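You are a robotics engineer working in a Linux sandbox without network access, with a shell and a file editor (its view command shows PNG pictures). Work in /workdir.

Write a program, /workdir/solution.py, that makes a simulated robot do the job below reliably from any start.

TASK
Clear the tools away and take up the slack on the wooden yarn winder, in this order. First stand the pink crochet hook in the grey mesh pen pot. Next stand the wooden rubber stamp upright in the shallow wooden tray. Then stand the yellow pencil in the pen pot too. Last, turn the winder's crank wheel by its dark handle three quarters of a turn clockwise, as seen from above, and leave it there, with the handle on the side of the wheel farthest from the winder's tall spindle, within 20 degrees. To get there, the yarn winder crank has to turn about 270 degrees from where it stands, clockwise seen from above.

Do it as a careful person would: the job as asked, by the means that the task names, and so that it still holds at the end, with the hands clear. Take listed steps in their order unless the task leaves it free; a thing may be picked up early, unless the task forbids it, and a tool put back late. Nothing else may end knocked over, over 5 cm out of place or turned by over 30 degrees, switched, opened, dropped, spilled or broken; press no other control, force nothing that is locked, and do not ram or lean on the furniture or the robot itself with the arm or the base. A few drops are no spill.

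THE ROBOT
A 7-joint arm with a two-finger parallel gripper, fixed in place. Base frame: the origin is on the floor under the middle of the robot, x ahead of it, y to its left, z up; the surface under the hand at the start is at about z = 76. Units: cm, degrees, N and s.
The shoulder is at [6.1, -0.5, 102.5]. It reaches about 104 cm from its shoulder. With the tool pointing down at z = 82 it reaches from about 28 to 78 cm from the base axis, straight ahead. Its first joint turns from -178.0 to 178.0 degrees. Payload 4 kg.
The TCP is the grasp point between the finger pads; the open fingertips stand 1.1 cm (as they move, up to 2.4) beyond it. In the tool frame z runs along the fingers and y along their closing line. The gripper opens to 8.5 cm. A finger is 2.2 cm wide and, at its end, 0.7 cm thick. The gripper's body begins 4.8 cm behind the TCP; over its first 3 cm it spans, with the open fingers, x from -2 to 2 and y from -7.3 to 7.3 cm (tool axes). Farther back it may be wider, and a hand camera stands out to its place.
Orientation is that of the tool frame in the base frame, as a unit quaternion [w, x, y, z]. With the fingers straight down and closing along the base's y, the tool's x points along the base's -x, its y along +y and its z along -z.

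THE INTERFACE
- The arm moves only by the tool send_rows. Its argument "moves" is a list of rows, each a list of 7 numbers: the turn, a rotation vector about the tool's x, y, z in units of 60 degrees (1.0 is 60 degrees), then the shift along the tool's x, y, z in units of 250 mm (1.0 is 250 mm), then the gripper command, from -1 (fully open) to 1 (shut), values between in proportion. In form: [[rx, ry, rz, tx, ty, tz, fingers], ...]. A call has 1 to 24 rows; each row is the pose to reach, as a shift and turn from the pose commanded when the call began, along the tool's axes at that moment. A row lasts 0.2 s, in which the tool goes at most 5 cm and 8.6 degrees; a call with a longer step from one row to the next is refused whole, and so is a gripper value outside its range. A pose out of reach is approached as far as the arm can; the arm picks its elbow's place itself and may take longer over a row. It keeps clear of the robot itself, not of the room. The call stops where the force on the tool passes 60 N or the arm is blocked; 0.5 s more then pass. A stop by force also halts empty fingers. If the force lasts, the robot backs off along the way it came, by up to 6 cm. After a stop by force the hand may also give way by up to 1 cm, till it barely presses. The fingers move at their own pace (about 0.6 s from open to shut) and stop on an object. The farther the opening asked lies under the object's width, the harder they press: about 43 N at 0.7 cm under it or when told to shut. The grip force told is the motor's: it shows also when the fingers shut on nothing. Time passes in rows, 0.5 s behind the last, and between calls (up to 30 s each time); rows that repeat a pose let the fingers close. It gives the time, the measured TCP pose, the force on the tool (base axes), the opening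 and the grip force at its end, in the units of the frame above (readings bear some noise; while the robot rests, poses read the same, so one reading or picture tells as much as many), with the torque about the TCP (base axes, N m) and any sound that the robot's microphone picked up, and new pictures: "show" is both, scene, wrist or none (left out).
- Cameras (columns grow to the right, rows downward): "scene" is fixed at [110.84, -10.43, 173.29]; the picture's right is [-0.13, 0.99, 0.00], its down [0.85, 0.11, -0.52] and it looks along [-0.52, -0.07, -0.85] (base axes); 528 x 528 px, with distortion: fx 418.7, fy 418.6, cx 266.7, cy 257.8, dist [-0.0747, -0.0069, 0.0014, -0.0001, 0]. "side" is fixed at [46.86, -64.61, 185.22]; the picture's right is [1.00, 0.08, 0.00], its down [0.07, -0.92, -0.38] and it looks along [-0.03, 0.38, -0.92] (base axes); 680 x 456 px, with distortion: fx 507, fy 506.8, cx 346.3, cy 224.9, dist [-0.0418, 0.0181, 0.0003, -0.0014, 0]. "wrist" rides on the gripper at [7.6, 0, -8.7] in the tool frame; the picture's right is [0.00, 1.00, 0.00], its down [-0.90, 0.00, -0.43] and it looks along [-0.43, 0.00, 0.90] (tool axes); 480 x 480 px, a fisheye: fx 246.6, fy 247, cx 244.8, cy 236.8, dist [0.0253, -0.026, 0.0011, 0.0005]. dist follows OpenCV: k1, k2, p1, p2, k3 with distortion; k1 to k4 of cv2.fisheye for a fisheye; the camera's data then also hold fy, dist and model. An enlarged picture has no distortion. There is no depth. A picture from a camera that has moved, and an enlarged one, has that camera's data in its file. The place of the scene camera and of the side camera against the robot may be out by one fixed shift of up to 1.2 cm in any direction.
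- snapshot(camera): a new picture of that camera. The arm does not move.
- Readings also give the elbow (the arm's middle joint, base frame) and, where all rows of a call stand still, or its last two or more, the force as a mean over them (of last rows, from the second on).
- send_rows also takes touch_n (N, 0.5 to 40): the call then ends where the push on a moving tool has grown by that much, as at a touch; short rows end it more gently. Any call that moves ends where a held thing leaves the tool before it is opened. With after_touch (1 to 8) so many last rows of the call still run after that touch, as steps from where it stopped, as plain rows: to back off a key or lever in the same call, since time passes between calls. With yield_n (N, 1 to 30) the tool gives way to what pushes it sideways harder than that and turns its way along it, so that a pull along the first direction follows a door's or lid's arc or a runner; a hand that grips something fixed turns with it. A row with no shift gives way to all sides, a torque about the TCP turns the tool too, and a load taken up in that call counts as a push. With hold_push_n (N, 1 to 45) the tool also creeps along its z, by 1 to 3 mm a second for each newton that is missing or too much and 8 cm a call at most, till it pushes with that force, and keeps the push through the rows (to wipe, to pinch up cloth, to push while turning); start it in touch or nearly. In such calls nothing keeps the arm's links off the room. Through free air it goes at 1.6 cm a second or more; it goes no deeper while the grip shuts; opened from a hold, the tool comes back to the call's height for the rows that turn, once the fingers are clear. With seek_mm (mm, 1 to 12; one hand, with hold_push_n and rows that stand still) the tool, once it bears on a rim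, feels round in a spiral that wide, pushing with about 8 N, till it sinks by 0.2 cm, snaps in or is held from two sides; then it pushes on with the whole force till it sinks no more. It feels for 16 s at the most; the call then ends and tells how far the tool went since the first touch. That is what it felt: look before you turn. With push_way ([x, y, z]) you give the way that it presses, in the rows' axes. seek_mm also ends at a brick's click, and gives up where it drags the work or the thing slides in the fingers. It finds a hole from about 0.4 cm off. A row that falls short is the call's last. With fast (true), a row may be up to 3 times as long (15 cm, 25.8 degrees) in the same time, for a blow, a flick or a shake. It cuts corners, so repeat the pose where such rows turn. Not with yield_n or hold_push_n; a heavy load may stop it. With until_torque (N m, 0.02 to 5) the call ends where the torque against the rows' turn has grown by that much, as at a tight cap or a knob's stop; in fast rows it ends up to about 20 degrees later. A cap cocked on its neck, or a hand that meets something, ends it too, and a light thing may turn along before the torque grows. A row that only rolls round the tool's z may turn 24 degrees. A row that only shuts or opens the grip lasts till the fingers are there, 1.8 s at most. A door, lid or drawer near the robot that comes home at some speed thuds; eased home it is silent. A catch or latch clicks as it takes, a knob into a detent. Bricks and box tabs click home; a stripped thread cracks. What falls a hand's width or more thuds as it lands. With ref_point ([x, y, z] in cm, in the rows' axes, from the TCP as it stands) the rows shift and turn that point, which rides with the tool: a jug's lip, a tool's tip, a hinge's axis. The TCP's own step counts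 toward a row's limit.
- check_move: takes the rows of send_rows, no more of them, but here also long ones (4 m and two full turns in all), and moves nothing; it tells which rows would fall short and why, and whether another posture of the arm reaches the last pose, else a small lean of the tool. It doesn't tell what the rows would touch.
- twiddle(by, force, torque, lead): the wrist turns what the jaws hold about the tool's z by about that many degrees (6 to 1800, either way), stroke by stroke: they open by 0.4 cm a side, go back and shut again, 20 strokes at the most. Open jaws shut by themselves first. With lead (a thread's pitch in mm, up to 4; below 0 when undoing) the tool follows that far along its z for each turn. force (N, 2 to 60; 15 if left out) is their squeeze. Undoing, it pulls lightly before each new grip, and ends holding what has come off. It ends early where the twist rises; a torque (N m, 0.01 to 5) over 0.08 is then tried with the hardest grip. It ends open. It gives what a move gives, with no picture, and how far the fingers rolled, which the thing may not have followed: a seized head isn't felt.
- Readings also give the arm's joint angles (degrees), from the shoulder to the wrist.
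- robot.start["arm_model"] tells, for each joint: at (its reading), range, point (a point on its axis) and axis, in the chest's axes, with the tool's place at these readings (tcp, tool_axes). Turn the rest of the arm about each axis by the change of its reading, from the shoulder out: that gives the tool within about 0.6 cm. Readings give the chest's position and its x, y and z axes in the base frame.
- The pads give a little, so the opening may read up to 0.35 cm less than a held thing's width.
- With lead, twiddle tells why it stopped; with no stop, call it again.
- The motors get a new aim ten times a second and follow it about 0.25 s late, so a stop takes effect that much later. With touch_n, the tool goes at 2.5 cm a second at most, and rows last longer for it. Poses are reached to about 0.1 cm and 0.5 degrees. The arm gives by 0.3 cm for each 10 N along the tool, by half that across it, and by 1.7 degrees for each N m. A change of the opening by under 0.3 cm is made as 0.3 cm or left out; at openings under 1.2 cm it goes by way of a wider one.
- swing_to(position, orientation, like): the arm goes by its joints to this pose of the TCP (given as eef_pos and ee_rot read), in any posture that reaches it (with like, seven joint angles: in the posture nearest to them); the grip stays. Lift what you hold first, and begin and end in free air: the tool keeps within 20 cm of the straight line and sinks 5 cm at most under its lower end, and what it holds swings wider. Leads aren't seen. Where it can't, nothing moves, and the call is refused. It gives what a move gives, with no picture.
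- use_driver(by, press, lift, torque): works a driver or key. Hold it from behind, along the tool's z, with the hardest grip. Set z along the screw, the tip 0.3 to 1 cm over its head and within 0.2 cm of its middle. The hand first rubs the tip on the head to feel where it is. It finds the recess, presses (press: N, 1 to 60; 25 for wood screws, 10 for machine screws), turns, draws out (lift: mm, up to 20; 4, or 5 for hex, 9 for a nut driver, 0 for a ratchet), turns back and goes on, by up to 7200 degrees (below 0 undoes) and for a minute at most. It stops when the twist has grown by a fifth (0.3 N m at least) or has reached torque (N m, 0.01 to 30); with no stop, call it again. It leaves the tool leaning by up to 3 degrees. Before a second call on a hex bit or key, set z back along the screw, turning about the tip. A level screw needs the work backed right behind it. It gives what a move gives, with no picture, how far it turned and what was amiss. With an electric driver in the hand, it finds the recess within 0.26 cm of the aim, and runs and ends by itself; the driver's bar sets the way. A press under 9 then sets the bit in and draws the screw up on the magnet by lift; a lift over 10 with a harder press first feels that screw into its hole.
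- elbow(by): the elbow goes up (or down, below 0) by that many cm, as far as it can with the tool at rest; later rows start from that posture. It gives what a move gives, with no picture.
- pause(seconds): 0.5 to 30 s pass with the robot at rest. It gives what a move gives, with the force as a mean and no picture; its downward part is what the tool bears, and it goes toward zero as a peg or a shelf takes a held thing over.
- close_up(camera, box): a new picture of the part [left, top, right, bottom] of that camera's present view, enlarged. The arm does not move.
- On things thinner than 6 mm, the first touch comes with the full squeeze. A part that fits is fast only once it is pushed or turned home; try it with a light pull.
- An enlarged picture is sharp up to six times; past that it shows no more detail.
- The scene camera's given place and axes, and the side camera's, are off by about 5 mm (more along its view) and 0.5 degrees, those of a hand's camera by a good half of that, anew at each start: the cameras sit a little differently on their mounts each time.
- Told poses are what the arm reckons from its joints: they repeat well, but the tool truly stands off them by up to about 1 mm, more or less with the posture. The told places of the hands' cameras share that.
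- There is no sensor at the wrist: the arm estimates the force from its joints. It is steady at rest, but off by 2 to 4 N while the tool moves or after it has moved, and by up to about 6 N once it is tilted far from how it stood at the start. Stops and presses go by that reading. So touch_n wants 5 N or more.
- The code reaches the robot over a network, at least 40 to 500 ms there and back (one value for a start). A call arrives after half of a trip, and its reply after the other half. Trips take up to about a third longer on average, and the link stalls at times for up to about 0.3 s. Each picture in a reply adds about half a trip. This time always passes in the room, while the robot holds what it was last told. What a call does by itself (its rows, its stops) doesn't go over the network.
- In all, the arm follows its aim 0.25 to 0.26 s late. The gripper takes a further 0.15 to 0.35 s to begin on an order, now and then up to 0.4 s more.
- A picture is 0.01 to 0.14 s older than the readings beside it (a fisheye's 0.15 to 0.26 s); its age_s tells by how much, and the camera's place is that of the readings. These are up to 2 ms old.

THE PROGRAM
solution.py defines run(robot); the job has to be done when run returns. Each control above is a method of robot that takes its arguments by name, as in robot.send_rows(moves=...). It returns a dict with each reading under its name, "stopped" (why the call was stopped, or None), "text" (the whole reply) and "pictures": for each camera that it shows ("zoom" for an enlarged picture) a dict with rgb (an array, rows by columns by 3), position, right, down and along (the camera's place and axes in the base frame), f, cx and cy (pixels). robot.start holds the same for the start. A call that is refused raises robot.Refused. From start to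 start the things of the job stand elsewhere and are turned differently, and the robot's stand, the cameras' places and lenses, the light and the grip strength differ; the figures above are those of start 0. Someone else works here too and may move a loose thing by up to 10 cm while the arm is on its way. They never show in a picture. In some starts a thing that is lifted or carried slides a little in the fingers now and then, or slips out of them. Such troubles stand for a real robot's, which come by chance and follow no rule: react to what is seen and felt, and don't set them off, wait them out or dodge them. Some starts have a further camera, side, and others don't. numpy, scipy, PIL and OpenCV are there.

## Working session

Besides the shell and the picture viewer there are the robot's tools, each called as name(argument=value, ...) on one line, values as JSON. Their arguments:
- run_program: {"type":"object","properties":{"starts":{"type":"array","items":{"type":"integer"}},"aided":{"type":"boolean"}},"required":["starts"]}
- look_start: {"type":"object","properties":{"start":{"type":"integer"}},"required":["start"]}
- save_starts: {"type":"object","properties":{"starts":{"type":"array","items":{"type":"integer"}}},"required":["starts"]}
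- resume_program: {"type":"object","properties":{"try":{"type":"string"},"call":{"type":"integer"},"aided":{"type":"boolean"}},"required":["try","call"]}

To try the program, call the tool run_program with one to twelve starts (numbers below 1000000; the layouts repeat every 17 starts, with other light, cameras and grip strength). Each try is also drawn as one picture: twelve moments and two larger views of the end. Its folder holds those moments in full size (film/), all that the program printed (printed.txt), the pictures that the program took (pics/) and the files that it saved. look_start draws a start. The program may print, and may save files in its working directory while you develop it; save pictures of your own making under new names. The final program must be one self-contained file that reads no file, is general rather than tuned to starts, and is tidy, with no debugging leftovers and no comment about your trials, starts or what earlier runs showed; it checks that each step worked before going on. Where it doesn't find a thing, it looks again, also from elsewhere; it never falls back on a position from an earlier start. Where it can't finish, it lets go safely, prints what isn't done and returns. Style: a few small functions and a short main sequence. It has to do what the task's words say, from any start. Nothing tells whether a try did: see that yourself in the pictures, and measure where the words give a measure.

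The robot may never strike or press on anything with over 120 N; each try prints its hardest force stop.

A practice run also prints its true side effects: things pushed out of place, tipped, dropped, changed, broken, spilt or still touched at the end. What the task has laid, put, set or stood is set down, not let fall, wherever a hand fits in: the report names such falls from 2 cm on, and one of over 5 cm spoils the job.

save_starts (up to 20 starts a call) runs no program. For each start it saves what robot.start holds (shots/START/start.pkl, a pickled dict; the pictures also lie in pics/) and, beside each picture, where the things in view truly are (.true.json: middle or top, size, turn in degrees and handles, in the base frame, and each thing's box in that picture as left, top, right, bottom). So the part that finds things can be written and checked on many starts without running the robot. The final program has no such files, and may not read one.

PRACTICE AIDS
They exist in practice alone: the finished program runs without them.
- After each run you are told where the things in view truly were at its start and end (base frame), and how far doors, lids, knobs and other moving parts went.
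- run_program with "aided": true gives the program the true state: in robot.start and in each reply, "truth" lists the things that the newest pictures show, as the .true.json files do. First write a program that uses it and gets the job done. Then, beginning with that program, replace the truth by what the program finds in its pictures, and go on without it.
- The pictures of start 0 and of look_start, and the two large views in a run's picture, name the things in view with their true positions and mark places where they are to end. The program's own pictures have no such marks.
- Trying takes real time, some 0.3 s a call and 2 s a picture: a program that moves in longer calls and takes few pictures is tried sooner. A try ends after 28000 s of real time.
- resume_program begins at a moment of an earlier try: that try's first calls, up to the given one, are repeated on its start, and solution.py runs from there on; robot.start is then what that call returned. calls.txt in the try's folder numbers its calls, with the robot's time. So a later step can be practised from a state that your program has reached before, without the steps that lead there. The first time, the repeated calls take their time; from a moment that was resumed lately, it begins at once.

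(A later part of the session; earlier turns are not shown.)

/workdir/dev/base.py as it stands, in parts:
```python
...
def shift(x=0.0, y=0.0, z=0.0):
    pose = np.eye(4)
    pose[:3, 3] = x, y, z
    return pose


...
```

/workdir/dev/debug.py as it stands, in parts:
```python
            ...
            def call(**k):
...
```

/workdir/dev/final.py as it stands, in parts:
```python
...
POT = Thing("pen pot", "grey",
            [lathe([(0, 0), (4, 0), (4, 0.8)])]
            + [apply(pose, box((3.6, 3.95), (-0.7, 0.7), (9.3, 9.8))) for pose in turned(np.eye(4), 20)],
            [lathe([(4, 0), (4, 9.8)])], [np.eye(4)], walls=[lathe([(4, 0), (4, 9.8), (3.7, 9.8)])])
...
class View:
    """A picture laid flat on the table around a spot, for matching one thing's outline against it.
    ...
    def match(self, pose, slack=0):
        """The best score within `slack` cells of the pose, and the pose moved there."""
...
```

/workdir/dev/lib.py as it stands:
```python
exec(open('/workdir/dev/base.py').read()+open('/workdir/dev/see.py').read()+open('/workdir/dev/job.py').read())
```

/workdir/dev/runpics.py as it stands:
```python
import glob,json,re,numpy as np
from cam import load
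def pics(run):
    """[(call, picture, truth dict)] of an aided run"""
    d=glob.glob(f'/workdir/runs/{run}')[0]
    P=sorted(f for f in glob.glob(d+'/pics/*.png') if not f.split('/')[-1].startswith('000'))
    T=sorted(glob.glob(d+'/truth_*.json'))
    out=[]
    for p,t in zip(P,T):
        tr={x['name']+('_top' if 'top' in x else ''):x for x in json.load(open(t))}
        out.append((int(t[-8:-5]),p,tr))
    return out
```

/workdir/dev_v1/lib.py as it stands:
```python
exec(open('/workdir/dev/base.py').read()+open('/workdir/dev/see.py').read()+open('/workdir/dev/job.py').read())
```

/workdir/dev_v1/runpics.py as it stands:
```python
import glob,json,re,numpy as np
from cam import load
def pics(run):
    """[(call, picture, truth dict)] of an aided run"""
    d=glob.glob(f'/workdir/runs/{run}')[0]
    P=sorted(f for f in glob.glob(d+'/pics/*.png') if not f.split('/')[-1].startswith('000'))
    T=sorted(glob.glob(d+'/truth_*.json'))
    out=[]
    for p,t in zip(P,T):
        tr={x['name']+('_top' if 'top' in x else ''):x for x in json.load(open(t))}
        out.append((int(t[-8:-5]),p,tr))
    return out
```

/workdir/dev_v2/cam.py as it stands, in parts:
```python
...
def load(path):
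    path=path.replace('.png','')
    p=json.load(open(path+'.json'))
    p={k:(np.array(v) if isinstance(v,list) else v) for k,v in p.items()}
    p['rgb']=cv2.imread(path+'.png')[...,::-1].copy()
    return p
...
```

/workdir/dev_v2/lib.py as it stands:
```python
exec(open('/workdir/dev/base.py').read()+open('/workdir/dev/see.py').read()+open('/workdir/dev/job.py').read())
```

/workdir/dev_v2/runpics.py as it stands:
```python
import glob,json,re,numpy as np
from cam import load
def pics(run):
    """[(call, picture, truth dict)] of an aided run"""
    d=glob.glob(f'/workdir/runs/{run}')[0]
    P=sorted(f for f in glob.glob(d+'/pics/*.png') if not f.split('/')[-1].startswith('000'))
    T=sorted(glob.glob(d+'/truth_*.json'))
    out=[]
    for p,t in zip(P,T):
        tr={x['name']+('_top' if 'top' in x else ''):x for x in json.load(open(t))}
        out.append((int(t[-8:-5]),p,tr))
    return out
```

run_program(starts=[14,6,7,8,10,11], aided=true)

```text
start 14: the program ran to its end; ended at 356 s after 163 calls; force stops 0; side effects: none; picture: runs/011_start14/film.png
truly, at the start (base frame, cm): crochet hook middle [50.4, -10.6, 76.3], turned -48.0 degrees; pot top [75.6, -10.8, 76.4], turned -89.0 degrees; rubber stamp middle [66.7, -40.1, 77.4], turned -19.0 degrees; wooden tray top [83.5, 22.3, 76.3], turned -2.0 degrees; pencil middle [37.6, -20.8, 76.4], turned -73.0 degrees; yarn winder crank middle [61.2, -54.8, 79.4], turned to 0.0 degrees (shut 0.0, open 360.0); pen pot middle [75.6, -10.8, 80.9], turned -89.0 degrees; index card middle [58.0, -30.4, 76.1], turned -132.0 degrees; loose yarn middle [76.8, -30.2, 77.3]; ink pad middle [50.5, -43.5, 76.8], turned -135.0 degrees; yarn winder spindle middle [70.0, -46.7, 83.0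], turned to 0.0 degrees (shut 0.0, open 360.0)
truly, at the end (base frame, cm): crochet hook middle [76.2, -11.7, 82.7], turned -57.0 degrees; pot top [75.6, -10.8, 76.4], turned -89.0 degrees; rubber stamp middle [87.4, 19.7, 80.2], turned 59.0 degrees; wooden tray top [83.5, 22.3, 76.3], turned -2.0 degrees; pencil middle [77.5, -11.4, 83.7], turned -51.0 degrees; yarn winder crank middle [61.2, -55.5, 79.4], turned to 264.8 degrees (shut 0.0, open 360.0); yarn winder spindle middle [70.0, -46.7, 83.0], turned to 794.4 degrees (shut 0.0, open 360.0); ink pad middle [50.5, -43.5, 76.8], turned -135.0 degrees; loose yarn middle [72.7, -36.0, 79.4]; index card middle [58.0, -30.4, 76.1], turned -132.0 degrees; box lid middle [87.7, -48.8, 83.1], turned -131.0 degrees; gift box middle [87.7, -48.8, 80.1], turned -131.0 degrees; desk lamp middle [91.2, -63.7, 98.8], turned 150.0 degrees; desk lamp switch middle [83.5, -67.6, 78.2], slid to -0.0 (shut 0.0, open 0.2); pen pot middle [75.6, -10.8, 80.9], turned -89.0 degrees; kitchen scale tare button middle [97.9, -42.0, 77.9], slid to -0.0 (shut 0.0, open 0.2)
truly, parts that move: yarn winder crank turns from 0 (shut) to 360 (open) degrees: 0 at the start, -4.7 to 264.8 on the way, 264.8 at the end; yarn winder spindle turns from 0 (shut) to 360 (open) degrees: 0 at the start, -14.1 to 794.4 on the way, 794.4 at the end; desk lamp switch slides from 0 (shut) to 2 (open) mm: -0 at the start, -0 to -0 on the way, -0 at the end; cream second upper arch turns from 0 (shut) to 180 (open) degrees: 168 at the start, 168 to 168 on the way, 168 at the end; cream second lower arch turns from 0 (shut) to 180 (open) degrees: 168 at the start, 168 to 168 on the way, 168 at the end; kitchen scale tare button slides from 0 (shut) to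 2 (open) mm: -0 at the start, -0 to -0 on the way, -0 at the end
Done.

start 6: the program ran to its end; ended at 334 s after 111 calls; force stops 0; side effects: stamp tipped; picture: runs/011_start6/film.png
truly, at the start (base frame, cm): crochet hook middle [17.5, -43.8, 76.3], turned -150.0 degrees; pot top [38.8, -29.2, 76.4], turned 145.0 degrees; rubber stamp middle [21.3, -81.8, 79.8], turned -2.0 degrees; wooden tray top [72.1, -44.7, 76.3], turned 32.0 degrees; pencil middle [28.3, -39.3, 76.4], turned -82.0 degrees; yarn winder crank middle [14.5, -72.1, 79.4], turned to 0.0 degrees (shut 0.0, open 360.0); pen pot middle [38.8, -29.2, 80.9], turned 145.0 degrees; index card middle [29.5, -52.5, 76.1], turned -177.0 degrees; ink pad middle [15.0, -56.5, 76.8], turned 180.0 degrees; loose yarn middle [42.9, -65.7, 77.3]; yarn winder spindle middle [26.5, -72.5, 83.0], turned to 0.0 degrees (shut 0.0, open 360.0); wooden tray middle [72.1, -44.7, 77.5], turned 32.0 degrees
truly, at the end (base frame, cm): crochet hook middle [38.4, -30.1, 82.8], turned -111.0 degrees; pot top [38.8, -29.1, 76.4], turned 145.0 degrees; rubber stamp middle [72.9, -52.4, 79.3], turned 40.0 degrees; wooden tray top [72.1, -44.7, 76.3], turned 32.0 degrees; pencil middle [28.3, -39.3, 76.4], turned -82.0 degrees; yarn winder crank middle [14.5, -72.1, 79.4], turned to 0.0 degrees (shut 0.0, open 360.0); wooden tray middle [72.1, -44.7, 77.5], turned 32.0 degrees; pompom hanging loop middle [79.9, -67.5, 76.5]; pompom middle [84.8, -65.9, 78.6]; pen pot middle [38.8, -29.1, 80.9], turned 145.0 degrees; cream second upper arch middle [91.0, -58.9, 78.1], turned to 168.0 degrees (shut 0.0, open 180.0); loose yarn middle [42.9, -65.7, 77.3]; cream second lower arch middle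 [91.0, -58.9, 77.2], turned to 168.0 degrees (shut 0.0, open 180.0); short pompom tie middle [84.3, -70.5, 76.3]; long pompom tie middle [84.4, -70.9, 76.5]; pompom maker half middle [91.4, -67.2, 78.5], turned -89.0 degrees
truly, parts that move: yarn winder crank turns from 0 (shut) to 360 (open) degrees: 0 at the start, 0 to 0 on the way, 0 at the end; yarn winder spindle turns from 0 (shut) to 360 (open) degrees: 0 at the start, 0 to 0 on the way, 0 at the end; desk lamp switch slides from 0 (shut) to 2 (open) mm: -0 at the start, -0 to -0 on the way, -0 at the end; kitchen scale tare button slides from 0 (shut) to 2 (open) mm: -0 at the start, -0 to -0 on the way, -0 at the end; cream second upper arch turns from 0 (shut) to 180 (open) degrees: 168 at the start, 168 to 168 on the way, 168 at the end; cream second lower arch turns from 0 (shut) to 180 (open) degrees: 168 at the start, 168 to 168 on the way, 168 at the end
the rubber stamp slipped out
there is no safe way to move the rubber stamp
there is no safe way to move the rubber stamp
there is no safe way to move the rubber stamp
there is no safe way to move the rubber stamp
there is no safe way to move the rubber stamp
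there is no safe way to move the rubber stamp
there is no safe way to move the rubber stamp
there is no safe way to move the rubber stamp
there is no safe way to move the rubber stamp
Not done: stand the stamp in the tray; stand the pencil in the pen pot; turn the crank

start 7: the program ran to its end; ended at 303 s after 143 calls; force stops 0; side effects: none; picture: runs/011_start7/film.png
truly, at the start (base frame, cm): crochet hook middle [45.6, 4.4, 76.3], turned 159.0 degrees; pot top [67.6, 26.5, 76.4], turned -56.0 degrees; rubber stamp middle [75.9, 0.5, 80.0], turned 80.0 degrees; wooden tray top [81.5, 42.7, 76.3], turned 100.0 degrees; pencil middle [52.2, 20.7, 76.4], turned -144.0 degrees; yarn winder crank middle [68.3, -19.5, 79.4], turned to 0.0 degrees (shut 0.0, open 360.0); ink pad middle [57.6, -8.1, 76.8], turned -135.0 degrees; yarn winder spindle middle [77.1, -11.3, 83.0], turned to 0.0 degrees (shut 0.0, open 360.0); index card middle [65.1, 5.0, 76.1], turned -132.0 degrees
truly, at the end (base frame, cm): crochet hook middle [67.5, 27.0, 83.2], turned -94.0 degrees; pot top [67.3, 24.9, 76.4], turned -57.0 degrees; rubber stamp middle [81.6, 42.7, 80.2], turned 145.0 degrees; wooden tray top [81.5, 42.7, 76.3], turned 100.0 degrees; pencil middle [68.1, 26.4, 83.6], turned 71.0 degrees; yarn winder crank middle [68.3, -20.1, 79.4], turned to 265.8 degrees (shut 0.0, open 360.0); yarn winder spindle middle [77.1, -11.3, 83.0], turned to 797.3 degrees (shut 0.0, open 360.0); loose yarn middle [79.8, -0.7, 79.4]; ink pad middle [57.6, -8.1, 76.8], turned -135.0 degrees; index card middle [65.1, 5.0, 76.1], turned -132.0 degrees; box lid middle [94.8, -13.4, 83.1], turned -131.0 degrees; gift box middle [94.8, -13.4, 80.1],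 turned -131.0 degrees; desk lamp middle [98.3, -28.3, 98.8], turned 150.0 degrees; desk lamp switch middle [90.6, -32.2, 78.2], slid to -0.0 (shut 0.0, open 0.2); pen pot middle [67.3, 24.9, 80.9], turned -57.0 degrees; kitchen scale tare button middle [104.9, -6.6, 77.9], slid to -0.0 (shut 0.0, open 0.2)
truly, parts that move: yarn winder crank turns from 0 (shut) to 360 (open) degrees: 0 at the start, 0 to 265.8 on the way, 265.8 at the end; yarn winder spindle turns from 0 (shut) to 360 (open) degrees: 0 at the start, -0.1 to 797.3 on the way, 797.3 at the end; desk lamp switch slides from 0 (shut) to 2 (open) mm: -0 at the start, -0 to -0 on the way, -0 at the end; kitchen scale tare button slides from 0 (shut) to 2 (open) mm: -0 at the start, -0 to -0 on the way, -0 at the end; cream second upper arch turns from 0 (shut) to 180 (open) degrees: 168 at the start, 168 to 168 on the way, 168 at the end; cream second lower arch turns from 0 (shut) to 180 (open) degrees: 168 at the start, 168 to 168 on the way, 168 at the end
Done.

start 8: the program ran to its end; ended at 357 s after 173 calls; force stops 0; side effects: none; picture: runs/011_start8/film.png
truly, at the start (base frame, cm): crochet hook middle [34.9, -29.7, 76.3], turned -171.0 degrees; pot top [48.8, -6.8, 76.4], turned 54.0 degrees; rubber stamp middle [68.5, -34.8, 79.9], turned 149.0 degrees; wooden tray top [76.7, 7.4, 76.3], turned 16.0 degrees; pencil middle [44.2, -13.6, 76.4], turned -57.0 degrees; yarn winder crank middle [61.2, -54.8, 79.4], turned to 0.0 degrees (shut 0.0, open 360.0); pen pot middle [48.8, -6.8, 80.9], turned 54.0 degrees; index card middle [58.0, -30.4, 76.1], turned -132.0 degrees; ink pad middle [50.5, -43.5, 76.8], turned -135.0 degrees
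truly, at the end (base frame, cm): crochet hook middle [49.0, -5.9, 82.6], turned -107.0 degrees; pot top [48.8, -6.7, 76.4], turned 54.0 degrees; rubber stamp middle [76.7, 7.9, 80.2], turned -162.0 degrees; wooden tray top [76.7, 7.4, 76.3], turned 16.0 degrees; pencil middle [48.0, -8.4, 83.6], turned -83.0 degrees; yarn winder crank middle [61.2, -55.5, 79.4], turned to 266.8 degrees (shut 0.0, open 360.0); yarn winder spindle middle [70.0, -46.7, 83.0], turned to 800.5 degrees (shut 0.0, open 360.0); ink pad middle [50.5, -43.5, 76.8], turned -135.0 degrees; loose yarn middle [72.7, -36.1, 79.4]; index card middle [58.0, -30.4, 76.1], turned -132.0 degrees; box lid middle [87.7, -48.8, 83.1], turned -131.0 degrees; gift box middle [87.7, -48.8, 80.1], turned -131.0 degrees; desk lamp middle [91.2, -63.7, 98.8], turned 150.0 degrees; desk lamp switch middle [83.5, -67.6, 78.2], slid to -0.0 (shut 0.0, open 0.2); pen pot middle [48.8, -6.7, 80.9], turned 54.0 degrees
truly, parts that move: yarn winder crank turns from 0 (shut) to 360 (open) degrees: 0 at the start, 0 to 267 on the way, 266.8 at the end; yarn winder spindle turns from 0 (shut) to 360 (open) degrees: 0 at the start, 0 to 801 on the way, 800.5 at the end; desk lamp switch slides from 0 (shut) to 2 (open) mm: -0 at the start, -0 to -0 on the way, -0 at the end; cream second upper arch turns from 0 (shut) to 180 (open) degrees: 168 at the start, 168 to 168 on the way, 168 at the end; cream second lower arch turns from 0 (shut) to 180 (open) degrees: 168 at the start, 168 to 168 on the way, 168 at the end; kitchen scale tare button slides from 0 (shut) to 2 (open) mm: -0 at the start, -0 to -0 on the way, -0 at the end
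the pencil slipped out
Done.

start 10: the program ran to its end; ended at 824 s after 441 calls; force stops 0; side effects: none; picture: runs/011_start10/film.png
truly, at the start (base frame, cm): crochet hook middle [33.1, 45.8, 76.3], turned 167.0 degrees; pot top [48.4, 52.2, 76.4], turned -85.0 degrees; rubber stamp middle [62.9, 40.6, 79.8], turned 99.0 degrees; wooden tray top [42.9, 74.4, 76.3], turned -86.0 degrees; pencil middle [35.6, 26.3, 76.4], turned 52.0 degrees; yarn winder crank middle [72.1, 24.5, 79.4], turned to 0.0 degrees (shut 0.0, open 360.0); ink pad middle [56.5, 25.0, 76.8], turned -90.0 degrees
truly, at the end (base frame, cm): crochet hook middle [49.1, 52.7, 82.8], turned 97.0 degrees; pot top [49.1, 51.6, 76.4], turned -87.0 degrees; rubber stamp middle [42.9, 74.3, 80.2], turned -176.0 degrees; wooden tray top [42.9, 74.4, 76.3], turned -86.0 degrees; pencil middle [45.8, 54.7, 84.4], turned 123.0 degrees; yarn winder crank middle [72.1, 24.5, 79.4], turned to 0.0 degrees (shut 0.0, open 360.0); pen pot middle [49.1, 51.6, 80.9], turned -87.0 degrees; index card middle [53.0, 39.6, 76.1], turned -91.0 degrees; wooden tray middle [42.9, 74.4, 77.5], turned -86.0 degrees; loose yarn middle [65.7, 52.9, 77.3]; ink pad middle [56.5, 25.0, 76.8], turned -90.0 degrees; yarn winder spindle middle [72.5, 36.5, 83.0], turned to 0.0 degrees (shut 0.0, open 360.0)
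truly, parts that move: yarn winder crank turns from 0 (shut) to 360 (open) degrees: 0 at the start, 0 to 0 on the way, 0 at the end; yarn winder spindle turns from 0 (shut) to 360 (open) degrees: 0 at the start, 0 to 0 on the way, 0 at the end; desk lamp switch slides from 0 (shut) to 2 (open) mm: -0 at the start, -0 to -0 on the way, -0 at the end; kitchen scale tare button slides from 0 (shut) to 2 (open) mm: -0 at the start, -0 to -0 on the way, -0 at the end; cream second upper arch turns from 0 (shut) to 180 (open) degrees: 168 at the start, 168 to 168 on the way, 168 at the end; cream second lower arch turns from 0 (shut) to 180 (open) degrees: 168 at the start, 168 to 168 on the way, 168 at the end
the pencil is not where it was
the pencil was not found
the pencil was not found
the pencil was not found
the pencil was not found
the pencil was not found
the pencil was not found
there is no safe way to move the pencil
there is no safe way to move the pencil
Not done: stand the pencil in the pen pot; turn the crank

start 11: the program ran to its end; ended at 382 s after 156 calls; force stops 0; side effects: none; picture: runs/011_start11/film.png
truly, at the start (base frame, cm): crochet hook middle [49.3, -7.0, 76.3], turned -3.0 degrees; pot top [37.0, 18.3, 76.4], turned 125.0 degrees; rubber stamp middle [70.2, 3.8, 79.9], turned 52.0 degrees; wooden tray top [46.5, 55.0, 76.3], turned -109.0 degrees; pencil middle [45.9, -11.6, 76.4], turned -170.0 degrees; yarn winder crank middle [82.1, -15.5, 79.4], turned to 0.0 degrees (shut 0.0, open 360.0); pen pot middle [37.0, 18.3, 80.9], turned 125.0 degrees; wooden tray middle [46.5, 55.0, 77.5], turned -109.0 degrees
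truly, at the end (base frame, cm): crochet hook middle [36.4, 19.2, 82.5], turned -57.0 degrees; pot top [36.9, 18.5, 76.4], turned 125.0 degrees; rubber stamp middle [46.7, 54.7, 80.2], turned 132.0 degrees; wooden tray top [46.5, 55.0, 76.3], turned -109.0 degrees; pencil middle [38.1, 17.4, 83.5], turned 110.0 degrees; yarn winder crank middle [82.5, -16.0, 79.4], turned to 267.6 degrees (shut 0.0, open 360.0); yarn winder spindle middle [82.5, -3.5, 83.0], turned to 802.9 degrees (shut 0.0, open 360.0); loose yarn middle [76.9, 6.0, 79.5]; ink pad middle [66.5, -15.0, 76.8], turned -90.0 degrees; index card middle [62.5, -0.5, 76.1], turned -87.0 degrees; box lid middle [96.5, 7.5, 83.1], turned -86.0 degrees; gift box middle [96.5, 7.5, 80.1], turned -86.0 degrees; desk lamp middle [109.5, -0.6, 98.8], turned -165.0 degrees; desk lamp switch middle [106.9, -8.8, 78.2], slid to -0.0 (shut 0.0, open 0.2); kitchen scale tare button middle [98.9, 19.5, 77.9], slid to -0.0 (shut 0.0, open 0.2)
truly, parts that move: yarn winder crank turns from 0 (shut) to 360 (open) degrees: 0 at the start, -10.4 to 267.6 on the way, 267.6 at the end; yarn winder spindle turns from 0 (shut) to 360 (open) degrees: 0 at the start, -31.3 to 802.9 on the way, 802.9 at the end; desk lamp switch slides from 0 (shut) to 2 (open) mm: -0 at the start, -0 to -0 on the way, -0 at the end; kitchen scale tare button slides from 0 (shut) to 2 (open) mm: -0 at the start, -0 to -0 on the way, -0 at the end; cream second upper arch turns from 0 (shut) to 180 (open) degrees: 168 at the start, 168 to 168 on the way, 168 at the end; cream second lower arch turns from 0 (shut) to 180 (open) degrees: 168 at the start, 168 to 168 on the way, 168 at the end
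the fingers did not close on the pencil
the arm fell short
Done.
```

```bash
cd /workdir; python3 dev/summ.py 011 | cut -c1-900
```

```text
== runs/011_start10
18:grip 0.59 18.4N 21:hand[-0.3  0.1  0.1] 73 [87.5, 102.3] 29:MOVED crochet hook [47.9, 53.5, 83.8] -> [47.5 54.2 83.5] 111.0 66 DOWN
 51:grip 2.85 19.7N 52:hand[ 0.1 -0.1 -0.1] 1 [79.7, 87.4] DOWN
 60:see rubber stamp 0.46 err[0.12 0.  ] 74:MOVED pencil [35.6, 26.3, 76.4] -> [39.8 33.7 76.4] 52.0 0 76:grip 0.66 19.7N 76:MOVED pencil [39.8, 33.7, 76.4] -> [40.7 33. 76.4] 54.0 16 note the pencil is not where it was  100:grip 0.66 18.9N 103:hand[-1.3  0.   1.4] 95 [88.2, 105.4] 107:MOVED crochet hook [47.5, 54.2, 83.5] -> [48.7 53.1 82.8] 96.0 56 108:MOVED crochet hook [48.7, 53.1, 82.8] -> [49.1 52.7 82.8] 97.0 55 108:MOVED pot_top [48.5, 52.0, 76.4] -> [49.1 51.6 76.4] -87.0 None 108:hand[-1.6  0.2  1.8] 100 [75.9, 93.0] DOWN
 117:search pencil none (0.0s) 117:see pencil 0.16 err[-4.63  3.06] 117:see pencil 0.31 err[0.27 0.57] 122:see pencil 0.22 err[-2.26  3.78] 125:see pencil 0.63 err[3.99 6.65] 128:see pencil 0.28 err[ 0.4 -1. ] 131:search pencil none (0.0s) 134:search pencil none (0.0s) 138:see pencil 0.78 err[6.61 2.53] 141:see pencil 0.29 err[-0.81  1.26] 144:search pencil none (0.0s) 147:see pencil 0.26 err[-5.81 -2.56] 150:search pencil none (0.0s) 153:search pencil none (0.0s) 156:see pencil 0.88 err[ 4.16 -5.23] 159:search pencil none (0.0s) 162:search pencil none (0.0s) note the pencil was not found 168:search pencil none (0.0s) 168:see pencil 0.16 err[-3.71  2.15] 168:see pencil 0.31 err[-0.96  1.14] 173:see pencil 0.27 err[ 2.27 -2.92] 176:see pencil 0.63 err[3.96 6.68] 179:see pencil 0.29 err[-1.5   2.67] 182:search pencil none (0.0s) 186:search pencil none (0.0s) 190:see pencil 0.78 err[6.56 2.
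== runs/011_start11
19:grip 0.61 31.9N 22:hand[-0.2 -0.4 -0.1] 80 [87.8, 102.9] 30:MOVED crochet hook [37.3, 18.1, 83.8] -> [36.4 19. 82.5] -57.0 56 DOWN
 52:grip 2.79 34.0N 53:hand[-0.5 -0.2 -0.3] 3 [80.7, 88.6] DOWN
 75:MOVED pencil [45.9, -11.6, 76.4] -> [40.5 -9.7 76.4] -170.0 0 77:grip 0.0 27.1N note the fingers did not close on the pencil 94:grip 0.75 33.7N 94:MOVED pencil [40.5, -9.7, 76.4] -> [40.4 -9.2 76.4] -170.0 1 97:hand[-0.8 -0.4 -0.3] 31 [81.6, 87.1] 106:MOVED pencil [38.6, 18.2, 84.6] -> [38.1 17.4 83.5] 110.0 55 DOWN
 109:see pen pot 0.35 err[0.58 1.25] 109:see pen pot 0.64 err[1.31 0.86] 128:grip 1.84 21.4N crank -10.4 129:F16 crank 68.9 crank 69.0 crank 67.7 note the arm fell short 139:grip 1.87 20.1N crank 72.0 crank 184.8 crank 184.9 150:grip 1.84 20.7N crank 187.5 crank 267.4 crank 267.6 note Done.
== runs/011_start14
4:see pen pot 0.62 err[ 0.   -1.14] 17:grip 0.61 32.8N 20:hand[-1.1  0.  -0.5] 71 [88.5, 103.2] 28:MOVED crochet hook [75.7, -11.2, 83.7] -> [ 76.2 -11.7 82.7] -56.0 57 DOWN
 50:grip 2.11 35.2N 51:hand[-0.4 -0.  -0. ] 91 [79.3, 82.2] DOWN
 69:grip 2.85 34.5N 70:hand[-0.5  0.   0.1] 73 [79.4, 86.6] DOWN
 96:grip 0.77 34.6N 99:hand[-0.6 -0.1 -0.3] 70 [88.4, 104.8] 107:MOVED pencil [76.8, -10.8, 84.5] -> [ 77.5 -11.4 83.7] -51.0 81 DOWN
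 111:see pen pot 0.46 err[-0.37 -0.44] 124:grip 1.84 16.9N crank -4.7 125:grip 1.79 20.8N crank 71.3 135:grip 1.89 17.9N crank 72.7 crank 178.6 crank 178.8 146:grip 1.84 18.5N crank 178.7 147:grip 1.89 21.7N crank 261.3 crank 261.4 157:grip 1.89 18.0N crank 258.7 crank 264.6 crank 264.8 note Done.
== runs/011_start6
18:grip 0.61 28.1N 21:hand[-0.6 -0.  -0.2] 70 [88.3, 102.8] 29:MOVED crochet hook [38.6, -29.7, 83.6] -> [ 38.4 -30.1 82.8] -111.0 56 DOWN
 51:grip 2.75 30.2N 52:grip 0.0 24.0N 52:STOP z86.2 stopped in row 23: the held thing left the tool; the commanded pose is 52:hand[-3.5  7.5  2.4] 60 [76.2, 82.4] note the rubber stamp slipped out 58:see rubber stamp 0.53 err[ 1.07 -1.49] note there is no safe way to move the rubber stamp 67:see rubber stamp 0.65 err[ 0.85 -0.77] note there is no safe way to move the rubber stamp note there is no safe way to move the rubber stamp 79:see rubber stamp 0.66 err[ 0.83 -0.75] note there is no safe way to move the rubber stamp 85:see rubber stamp 0.67 err[ 0.83 -0.77] note there is no safe way to move the rubber stamp note there is no safe way to move the rubber stamp note there is no safe way to move the rubber stamp note there is no safe way to move the rubber stamp note there is no safe way to move the rubber stamp note Not done: stand the stamp in the tray; stand the pencil in the pen pot;
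== runs/011_start7
18:grip 0.6 28.4N 21:hand[ 0.  -0.1  0.1] 28 [79.2, 84.4] 27:hand[ 0.4 -0.  -0.7] 61 [76.9, 90.6] 27:MOVED pot_top [67.6, 26.5, 76.4] -> [67.3 25. 76.4] -57.0 None 30:MOVED crochet hook [67.7, 26.6, 83.8] -> [67.6 26.8 83.1] -97.0 62 DOWN
 51:grip 2.76 29.6N 52:hand[ 0.1  0.  -0. ] 3 [79.3, 87.2] DOWN
 76:grip 0.68 28.9N 79:hand[0.1 0.  0.1] 20 [79.8, 86.4] 88:MOVED pencil [67.4, 26.2, 84.5] -> [68.1 26.4 83.6] 71.0 67 DOWN
 104:grip 1.88 17.6N crank 76.4 crank 76.6 115:grip 1.84 18.7N crank 77.3 crank 176.7 crank 177.3 126:grip 1.88 18.6N crank 178.5 crank 253.1 137:grip 1.92 18.2N crank 265.3 crank 265.8 note Done.
== runs/011_start8
17:grip 0.6 33.9N 20:hand[0.2 0.2 0.2] 72 [87.3, 102.0] 28:MOVED crochet hook [49.2, -6.0, 83.5] -> [49. -5.9 82.6] -106.0 56 DOWN
 50:grip 2.72 35.6N 50:MOVED rubber stamp [68.5, -34.8, 79.9] -> [ 68.7 -34.5 80. ] 150.0 2 51:hand[ 0.2  0.  -0.1] 2 [79.6, 87.3] DOWN
 75:grip 0.76 35.4N 78:grip 0.0 29.3N 78:STOP z87.5 stopped in row 7: the held thing left the tool; the commanded pose is  78:hand[-0.6  0.3  7.3] 9 [75.9, 76.8] note the pencil slipped out 94:grip 0.76 36.2N 97:hand[0.9 0.4 0.5] 71 [89.0, 105.5] 106:MOVED pencil [47.6, -7.8, 84.6] -> [48. -8.4 83.6] -83.0 65 DOWN
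 123:grip 1.88 18.9N crank 2.5 crank 75.9 134:grip 1.88 18.5N crank 75.7 135:grip 1.88 21.6N crank 158.1 crank 160.0 145:grip 1.84 18.7N crank 158.0 crank 200.3 crank 200.4 156:grip 1.93 17.8N crank 198.9 crank 255.3 crank 255.4 167:grip 1.93 18.9N crank 267.0 crank 266.8 note Done.
```

```bash
cd /workdir; grep -n -A62 "plan.*w 0.75" runs/011_start10/log.txt | sed -n '64,135p' | cut -c1-170 | grep -v snapshot | head -60
```

```text
--
100:     plan [39.75 31.44 78.64] head -167 lean 25 roll 0 w 0.75 cost 0.00 q [  63.   51.   38.   68.  -20.   93. -155.] -> [49.22 50.47 91.02] head 114 lean -45 roll 0 
101-69 send_ 161.8 [30.38, 21.95, 102.24] F [0.8, 1.0, -1.3] w 2.96 0.1 q [36, -2, -7, 114, 1, 58, -7]  
102-70 send_ 167.3 [39.74, 31.51, 90.71] F [1.2, -0.3, 0.4] w 2.96 0.0 q [56, 47, 22, 69, -10, 91, -163]  
104-     track pencil 0.90 moved 0.3 err [0.4  0.67] (0.3s)
105-73 send_ 170.4 [39.73, 31.68, 82.69] F [0.9, -0.6, -1.1] w 2.96 0.1 q [56, 53, 21, 72, -12, 82, -163]  
106-74 send_ 173.1 [39.75, 31.69, 78.62] F [0.6, -0.7, -0.4] w 2.96 0.2 q [56, 56, 21, 74, -13, 77, -163] stopped in row 10: the force on the tool changed by as much as w
107-      MOVED pencil [35.6, 26.3, 76.4] -> [39.8 33.7 76.4] 52.0 0
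108-75 send_ 174.0 [39.74, 31.68, 78.72] F [0.3, -1.0, -1.5] w 2.96 0.0 q [56, 56, 21, 74, -13, 77, -163]  
109-76 send_ 175.4 [39.77, 31.71, 78.8] F [0.1, 0.0, 0.8] w 0.66 19.7 q [56, 56, 21, 74, -13, 77, -163]  
110-      MOVED pencil [39.8, 33.7, 76.4] -> [40.7 33.  76.4] 54.0 16
112-     note the pencil is not where it was (0.23)
113-79 send_ 178.7 [39.77, 31.7, 78.71] F [-0.4, -0.7, -0.5] w 3.2 0.0 q [56, 56, 21, 74, -13, 77, -163]  
114-80 send_ 180.7 [39.82, 31.66, 90.78] F [1.6, 0.3, -0.7] w 3.2 0.0 q [56, 47, 23, 68, -10, 92, -163]  
115-81 send_ 184.0 [42.56, 39.39, 96.43] F [-0.2, -0.4, -1.4] w 3.2 0.0 q [49, 41, 2, 63, 1, 84, -88]  
116-82 send_ 187.3 [44.19, 47.43, 102.33] F [-0.4, 0.7, 0.1] w 3.2 0.2 q [42, 36, -19, 62, 13, 73, -12]  
118-     search pen pot 0.82 [48.47 52.   76.  ] yaw 0 up 1.0 err [ 0.07 -0.2 ] (1.2s)
119-     find_standing pencil 1 0.00 [48.61 54.9  84.69] err [ 7.91 21.9 ] (1.2s)
120-85 send_ 193.4 [31.02, 23.28, 102.37] F [0.0, 0.3, 0.5] w 3.2 0.1 q [24, 0, -20, 112, 1, 58, -7]  
121-86 swing 195.6 [31.15, 23.29, 102.3] F [-0.7, 0.5, -1.1] w 3.2 0.1 q [24, 0, -20, 112, 1, 58, -7]  
123-     search pencil 0.88 [41.01 33.34 76.4 ] yaw 54 up 1.0 err [0.31 0.34] (4.5s)
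124-89 send_ 202.8 [36.15, 29.43, 102.35] F [0.0, 1.3, -0.6] w 3.2 0.0 q [27, 12, -21, 100, 7, 60, -12]  
125-90 swing 204.5 [36.22, 29.45, 102.35] F [0.8, -0.5, -0.9] w 3.2 0.0 q [42, 10, -4, 100, 2, 60, -7]  
127-     search pencil 0.89 [41.09 33.42 76.4 ] yaw 54 up 1.0 err [0.39 0.42] (2.0s)
128:     plan [37.8  28.93 78.6 ] head 16 lean 15 roll 0 w 0.75 cost 0.30 q [ 70.  21.  39. 117. -32.  36.  44.] -> [47.53 51.09 90.84] head -117 lean -65 roll 0 cost 0.5
129-93 send_ 209.8 [36.22, 29.45, 102.33] F [0.7, -0.4, -1.0] w 2.89 0.1 q [42, 10, -4, 100, 2, 60, -7]  
130-94 send_ 211.3 [37.84, 28.89, 90.59] F [0.7, -0.5, -0.9] w 2.89 0.0 q [35, 18, -5, 117, -4, 31, 18]  
132-     track pencil 0.84 moved 0.1 err [0.42 0.37] (0.3s)
133-97 send_ 214.4 [37.83, 28.95, 82.57] F [0.6, -0.4, 0.7] w 2.89 0.1 q [35, 28, -6, 122, -4, 15, 18]  
134-98 send_ 217.1 [37.79, 28.86, 78.57] F [0.2, -0.1, 0.3] w 2.89 0.4 q [35, 34, -6, 124, -3, 8, 18] stopped in row 10: the force on the tool changed by as much as was a
135-99 send_ 218.0 [37.83, 28.89, 78.69] F [0.5, -0.6, -1.5] w 2.89 0.2 q [35, 34, -6, 124, -3, 8, 18]  
136-100 send_ 219.5 [37.86, 28.88, 78.7] F [0.1, 0.4, -0.6] w 0.66 18.9 q [35, 34, -6, 124, -4, 8, 18]  
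138-     track pencil 0.68 moved 0.1 err [0.46 0.39] (0.2s)
139-103 send_ 226.5 [47.57, 51.08, 102.16] F [1.0, -1.7, -1.9] w 0.62 19.4 q [14, 48, -22, 75, -57, 62, -68]  
140-      inhand pencil [-1.31  0.03  1.35] 95 [88.2, 105.4]
141-      inhand pencil [-1.31  0.04  1.36] 95 [88.2, 105.4]
143-      inhand pencil [-1.31  0.04  1.36] 95 [88.2, 105.4]
144-     track pen pot 0.33 moved 0.5 err [-0.16  0.19] (0.4s)
145-106 send_ 229.1 [47.3, 51.53, 102.1] F [0.2, -0.2, -2.1] w 0.62 19.6 q [15, 48, -22, 75, -57, 62, -68]  
146-      inhand pencil [-1.29  0.05  1.42] 95 [88.1, 105.4]
147-107 send_ 231.3 [47.27, 51.54, 99.67] F [1.6, -1.1, -0.6] w 0.66 19.4 q [14, 50, -22, 77, -58, 60, -65] stopped in row 7: the force on the tool changed by as much as 
148-      MOVED crochet hook [47.5, 54.2, 83.5] -> [48.7 53.1 82.8] 96.0 56
149-      inhand pencil [-1.48  0.14  1.56] 98 [85.8, 103.0]
150-108 send_ 236.1 [47.39, 51.45, 89.68] F [0.5, -1.5, 3.6] w 0.66 20.1 q [14, 60, -23, 79, -59, 55, -54]  
151-      MOVED crochet hook [48.7, 53.1, 82.8] -> [49.1 52.7 82.8] 97.0 55
152-      MOVED pot_top [48.5, 52.0, 76.4] -> [49.1 51.6 76.4] -87.0 None
153-      inhand pencil [-1.58  0.2   1.77] 100 [75.9, 93.0]
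154-     lower -0.82 (0.0s)
155-      inhand pencil [-1.58  0.2   1.77] 100 [75.9, 93.0]
157-      inhand pencil [-1.58  0.2   1.77] 100 [75.9, 93.0]
158-     track pen pot 0.28 moved 0.8 err [-0.22  0.25] (0.7s)
159-111 send_ 240.1 [47.42, 51.43, 89.67] F [0.7, -0.9, -1.0] w 3.0 0.1 q [14, 60, -23, 79, -59, 55, -54]  
160-112 send_ 241.9 [48.29, 48.87, 93.67] F [0.4, -1.0, -1.8] w 3.0 0.0 q [12, 55, -22, 79, -58, 59, -58]  
161-113 send_ 243.3 [48.33, 48.93, 101.95] F [1.0, -1.6, -1.7] w 3.0 0.1 q [12, 48, -22, 76, -56, 64, -66]  
162-     release set_down (0.0s)
163-114 send_ 248.1 [44.71, 47.33, 102.3] F [0.1, 0.2, -1.4] w 3.0 0.0 q [44, 37, -14, 61, 10, 73, -10]  
165-     search pen pot 0.74 [49.16 51.38 76.  ] yaw 1 up 1.0 err [ 0.06 -0.22] (1.2s)
166-     find_standing pencil 1 0.04 [46.53 53.39 85.21] err [ 0.73 -1.31] (1.3s)
167-117 send_ 253.0 [42.72, 48.07, 102.27] F [0.7, -0.5, -0.3] w 3.0 0.1 q [46, 36, -15, 63, 11, 72, -11]  
169-     search pencil none (0.0s)
```

```bash
cd /workdir; sed -n '/plan/,/release/p' runs/011_start7/log.txt | head -32 | grep -v snapshot | cut -c1-150 | tail -16; cat > dev/pk.py <<'EOF'
import sys; sys.path.insert(0,'dev')
from runpics import *
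import cv2
# pk.py out size run:call[:crop] ...
out,size=sys.argv[1],int(sys.argv[2]); ims=[]
for a in sys.argv[3:]:
    r,c,*crop=a.split(':'); P=[p for n,p,t in pics(r) if n>=int(c)][0]; im=cv2.imread(P)
    if crop: l,t,w=map(int,crop[0].split(',')); im=im[t:t+w,l:l+w]
    ims.append(cv2.resize(im,(size,size),interpolation=cv2.INTER_CUBIC)); print(P)
cols=min(len(ims),max(1,1300//size)); ims+= [0*ims[0]]*(-len(ims)%cols)
cv2.imwrite(out,np.vstack([np.hstack(ims[i:i+cols]) for i in range(0,len(ims),cols)]))
EOF
python3 dev/pk.py dev/a.png 420 011_start10:101 011_start10:104 011_start10:109 011_start6:68:150,50,200 011_start14:5:130,30,220 011_start11:110:130,30,220
```

```text
      inhand crochet hook [ 0.19 -0.02  0.08] 70 [87.3, 101.8]
      inhand crochet hook [ 0.21 -0.02  0.1 ] 70 [87.3, 101.9]
      inhand crochet hook [ 0.21 -0.02  0.1 ] 70 [87.3, 101.9]
     track pen pot 0.84 moved 1.0 err [ 0.11 -0.06] (0.3s)
25 send_ 66.3 [67.8, 26.9, 100.27] F [0.5, -2.5, 0.3] w 0.6 28.4 q [12, 43, 14, 68, -58, 70, -81]  
      inhand crochet hook [ 0.18 -0.02  0.08] 70 [87.2, 101.7]
26 send_ 69.5 [67.8, 26.81, 93.98] F [2.3, -2.5, 1.3] w 0.6 28.6 q [11, 47, 12, 73, -61, 65, -73]  
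      inhand crochet hook [ 0.2  -0.02  0.07] 70 [80.9, 95.4]
27 send_ 72.6 [67.82, 27.06, 89.19] F [1.4, -2.1, -0.3] w 0.6 28.4 q [11, 51, 10, 75, -63, 61, -68] stopped in row 13: the force on the tool changed b
      inhand crochet hook [ 0.45 -0.03 -0.73] 61 [76.9, 90.6]
      MOVED pot_top [67.6, 26.5, 76.4] -> [67.3 25.  76.4] -57.0 None
     lower 0.46 (0.0s)
      inhand crochet hook [ 0.43  0.01 -0.7 ] 61 [77.0, 90.6]
      inhand crochet hook [ 0.43  0.01 -0.7 ] 61 [77.0, 90.6]
     track pen pot 0.57 moved 1.7 err [ 0.04 -0.18] (0.6s)
30 send_ 75.7 [67.75, 26.95, 89.15] F [-0.6, -3.7, -0.5] w 3.0 0.1 q [11, 51, 10, 75, -63, 61, -69]  
/workdir/runs/011_start10/pics/127_wrist.png
/workdir/runs/011_start10/pics/130_wrist.png
/workdir/runs/011_start10/pics/136_wrist.png
/workdir/runs/011_start6/pics/088_wrist.png
/workdir/runs/011_start14/pics/008_wrist.png
/workdir/runs/011_start11/pics/140_wrist.png
```

View /workdir/dev/a.png

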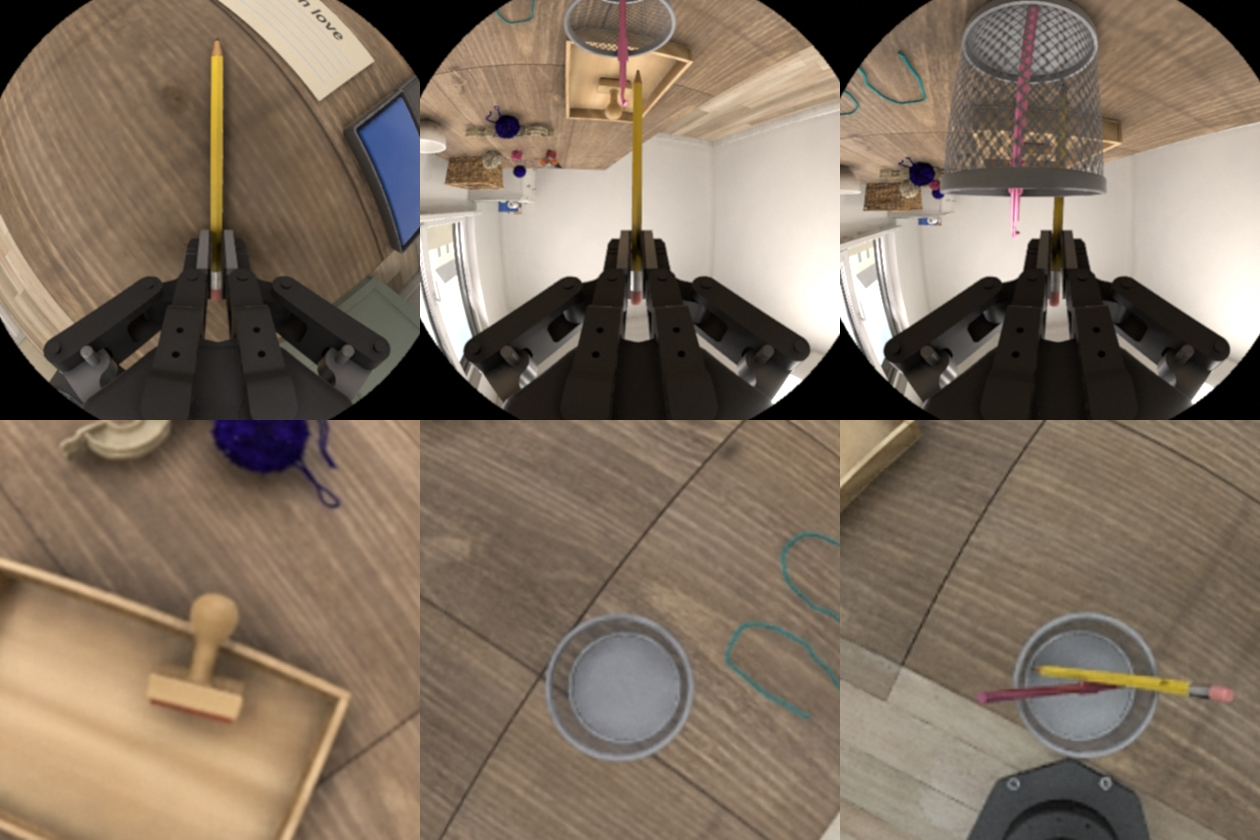

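```bash
cd /workdir; cat > dev/t1.py <<'EOF'
import sys; sys.path.insert(0,'dev')
from lib import *; from runpics import *
np.set_printoptions(precision=2,suppress=True,linewidth=200)
for n,p,t in pics('011_start7'):
    if 22<n<36: print(n,p[-14:],t['crochet hook']['centre'],t['crochet hook']['yaw'],t['crochet hook']['tilt'],t['crochet hook']['size'],t['pot_top'])
ims=[]
for run,call in(('011_start14',5),('011_start11',110)):
    n,p,t=[x for x in pics(run) if x[0]>=call][0]; pic=load(p); c=np.array(t['pot_top']['top'])
    v=View(pic,POT,c,12); ims.append(cv2.resize(v.layers[0],(400,400)))
    print(np.array([[v.match(shift(c[0]+dx,c[1]+dy,76))[0] for dx in np.arange(-1.5,1.6,.3)] for dy in np.arange(-1.5,1.6,.3)]))
a=np.uint8(np.hstack(ims)*255)
n,p,t=[x for x in pics('011_start7') if x[0]>=28][0]
cv2.imwrite('dev/a.png',np.hstack([cv2.cvtColor(a,cv2.COLOR_GRAY2BGR),cv2.resize(cv2.imread(p)[0:300,90:390],(400,400))]))
EOF
python3 dev/t1.py
```

```text
24 /032_wrist.png [67.1, 26.6, 94.6] -99.0 70 [15.2, 1.0, 0.6] {'name': 'pot', 'top': [67.6, 26.5, 76.4], 'size': [5.5, 5.5], 'yaw': -56.0}
29 /038_wrist.png [67.7, 26.6, 83.8] -98.0 61 [15.2, 1.0, 0.6] {'name': 'pot', 'top': [67.3, 25.0, 76.4], 'size': [5.5, 5.5], 'yaw': -57.0}
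35 /046_wrist.png [67.6, 26.8, 83.1] -97.0 62 [15.2, 1.0, 0.6] {'name': 'pot', 'top': [67.3, 25.0, 76.4], 'size': [5.5, 5.5], 'yaw': -57.0}
[[0.34 0.38 0.41 0.44 0.48 0.54 0.57 0.57 0.54 0.48 0.44]
 [0.36 0.4  0.44 0.5  0.57 0.62 0.62 0.61 0.58 0.54 0.48]
 [0.38 0.42 0.47 0.55 0.62 0.6  0.56 0.53 0.53 0.54 0.5 ]
 [0.39 0.43 0.49 0.57 0.59 0.53 0.48 0.46 0.46 0.49 0.49]
 [0.4  0.44 0.48 0.55 0.56 0.49 0.53 0.61 0.5  0.46 0.47]
 [0.4  0.43 0.47 0.52 0.53 0.48 0.55 0.66 0.54 0.46 0.44]
 [0.39 0.42 0.46 0.47 0.5  0.49 0.5  0.53 0.49 0.45 0.41]
 [0.38 0.41 0.43 0.43 0.44 0.47 0.48 0.48 0.44 0.4  0.38]
 [0.36 0.38 0.4  0.41 0.4  0.4  0.41 0.41 0.39 0.36 0.35]
 [0.34 0.36 0.38 0.39 0.37 0.36 0.36 0.37 0.35 0.33 0.33]
 [0.32 0.34 0.35 0.36 0.35 0.34 0.34 0.34 0.33 0.33 0.33]]
[[0.17 0.15 0.12 0.13 0.16 0.18 0.18 0.19 0.22 0.23 0.22]
 [0.15 0.14 0.14 0.14 0.16 0.18 0.19 0.21 0.22 0.23 0.23]
 [0.11 0.11 0.14 0.16 0.18 0.21 0.23 0.25 0.25 0.25 0.24]
 [0.07 0.09 0.14 0.2  0.23 0.27 0.28 0.29 0.3  0.29 0.26]
 [0.06 0.08 0.14 0.24 0.3  0.26 0.25 0.36 0.38 0.33 0.3 ]
 [0.06 0.08 0.14 0.27 0.34 0.26 0.3  0.56 0.52 0.35 0.29]
 [0.05 0.09 0.15 0.28 0.33 0.27 0.31 0.49 0.44 0.3  0.28]
 [0.04 0.09 0.16 0.26 0.32 0.29 0.27 0.31 0.31 0.29 0.3 ]
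 [0.04 0.09 0.15 0.24 0.31 0.32 0.31 0.31 0.32 0.34 0.33]
 [0.03 0.08 0.13 0.2  0.28 0.32 0.34 0.34 0.34 0.32 0.29]
 [0.02 0.07 0.11 0.15 0.21 0.28 0.32 0.32 0.3  0.27 0.24]]
```

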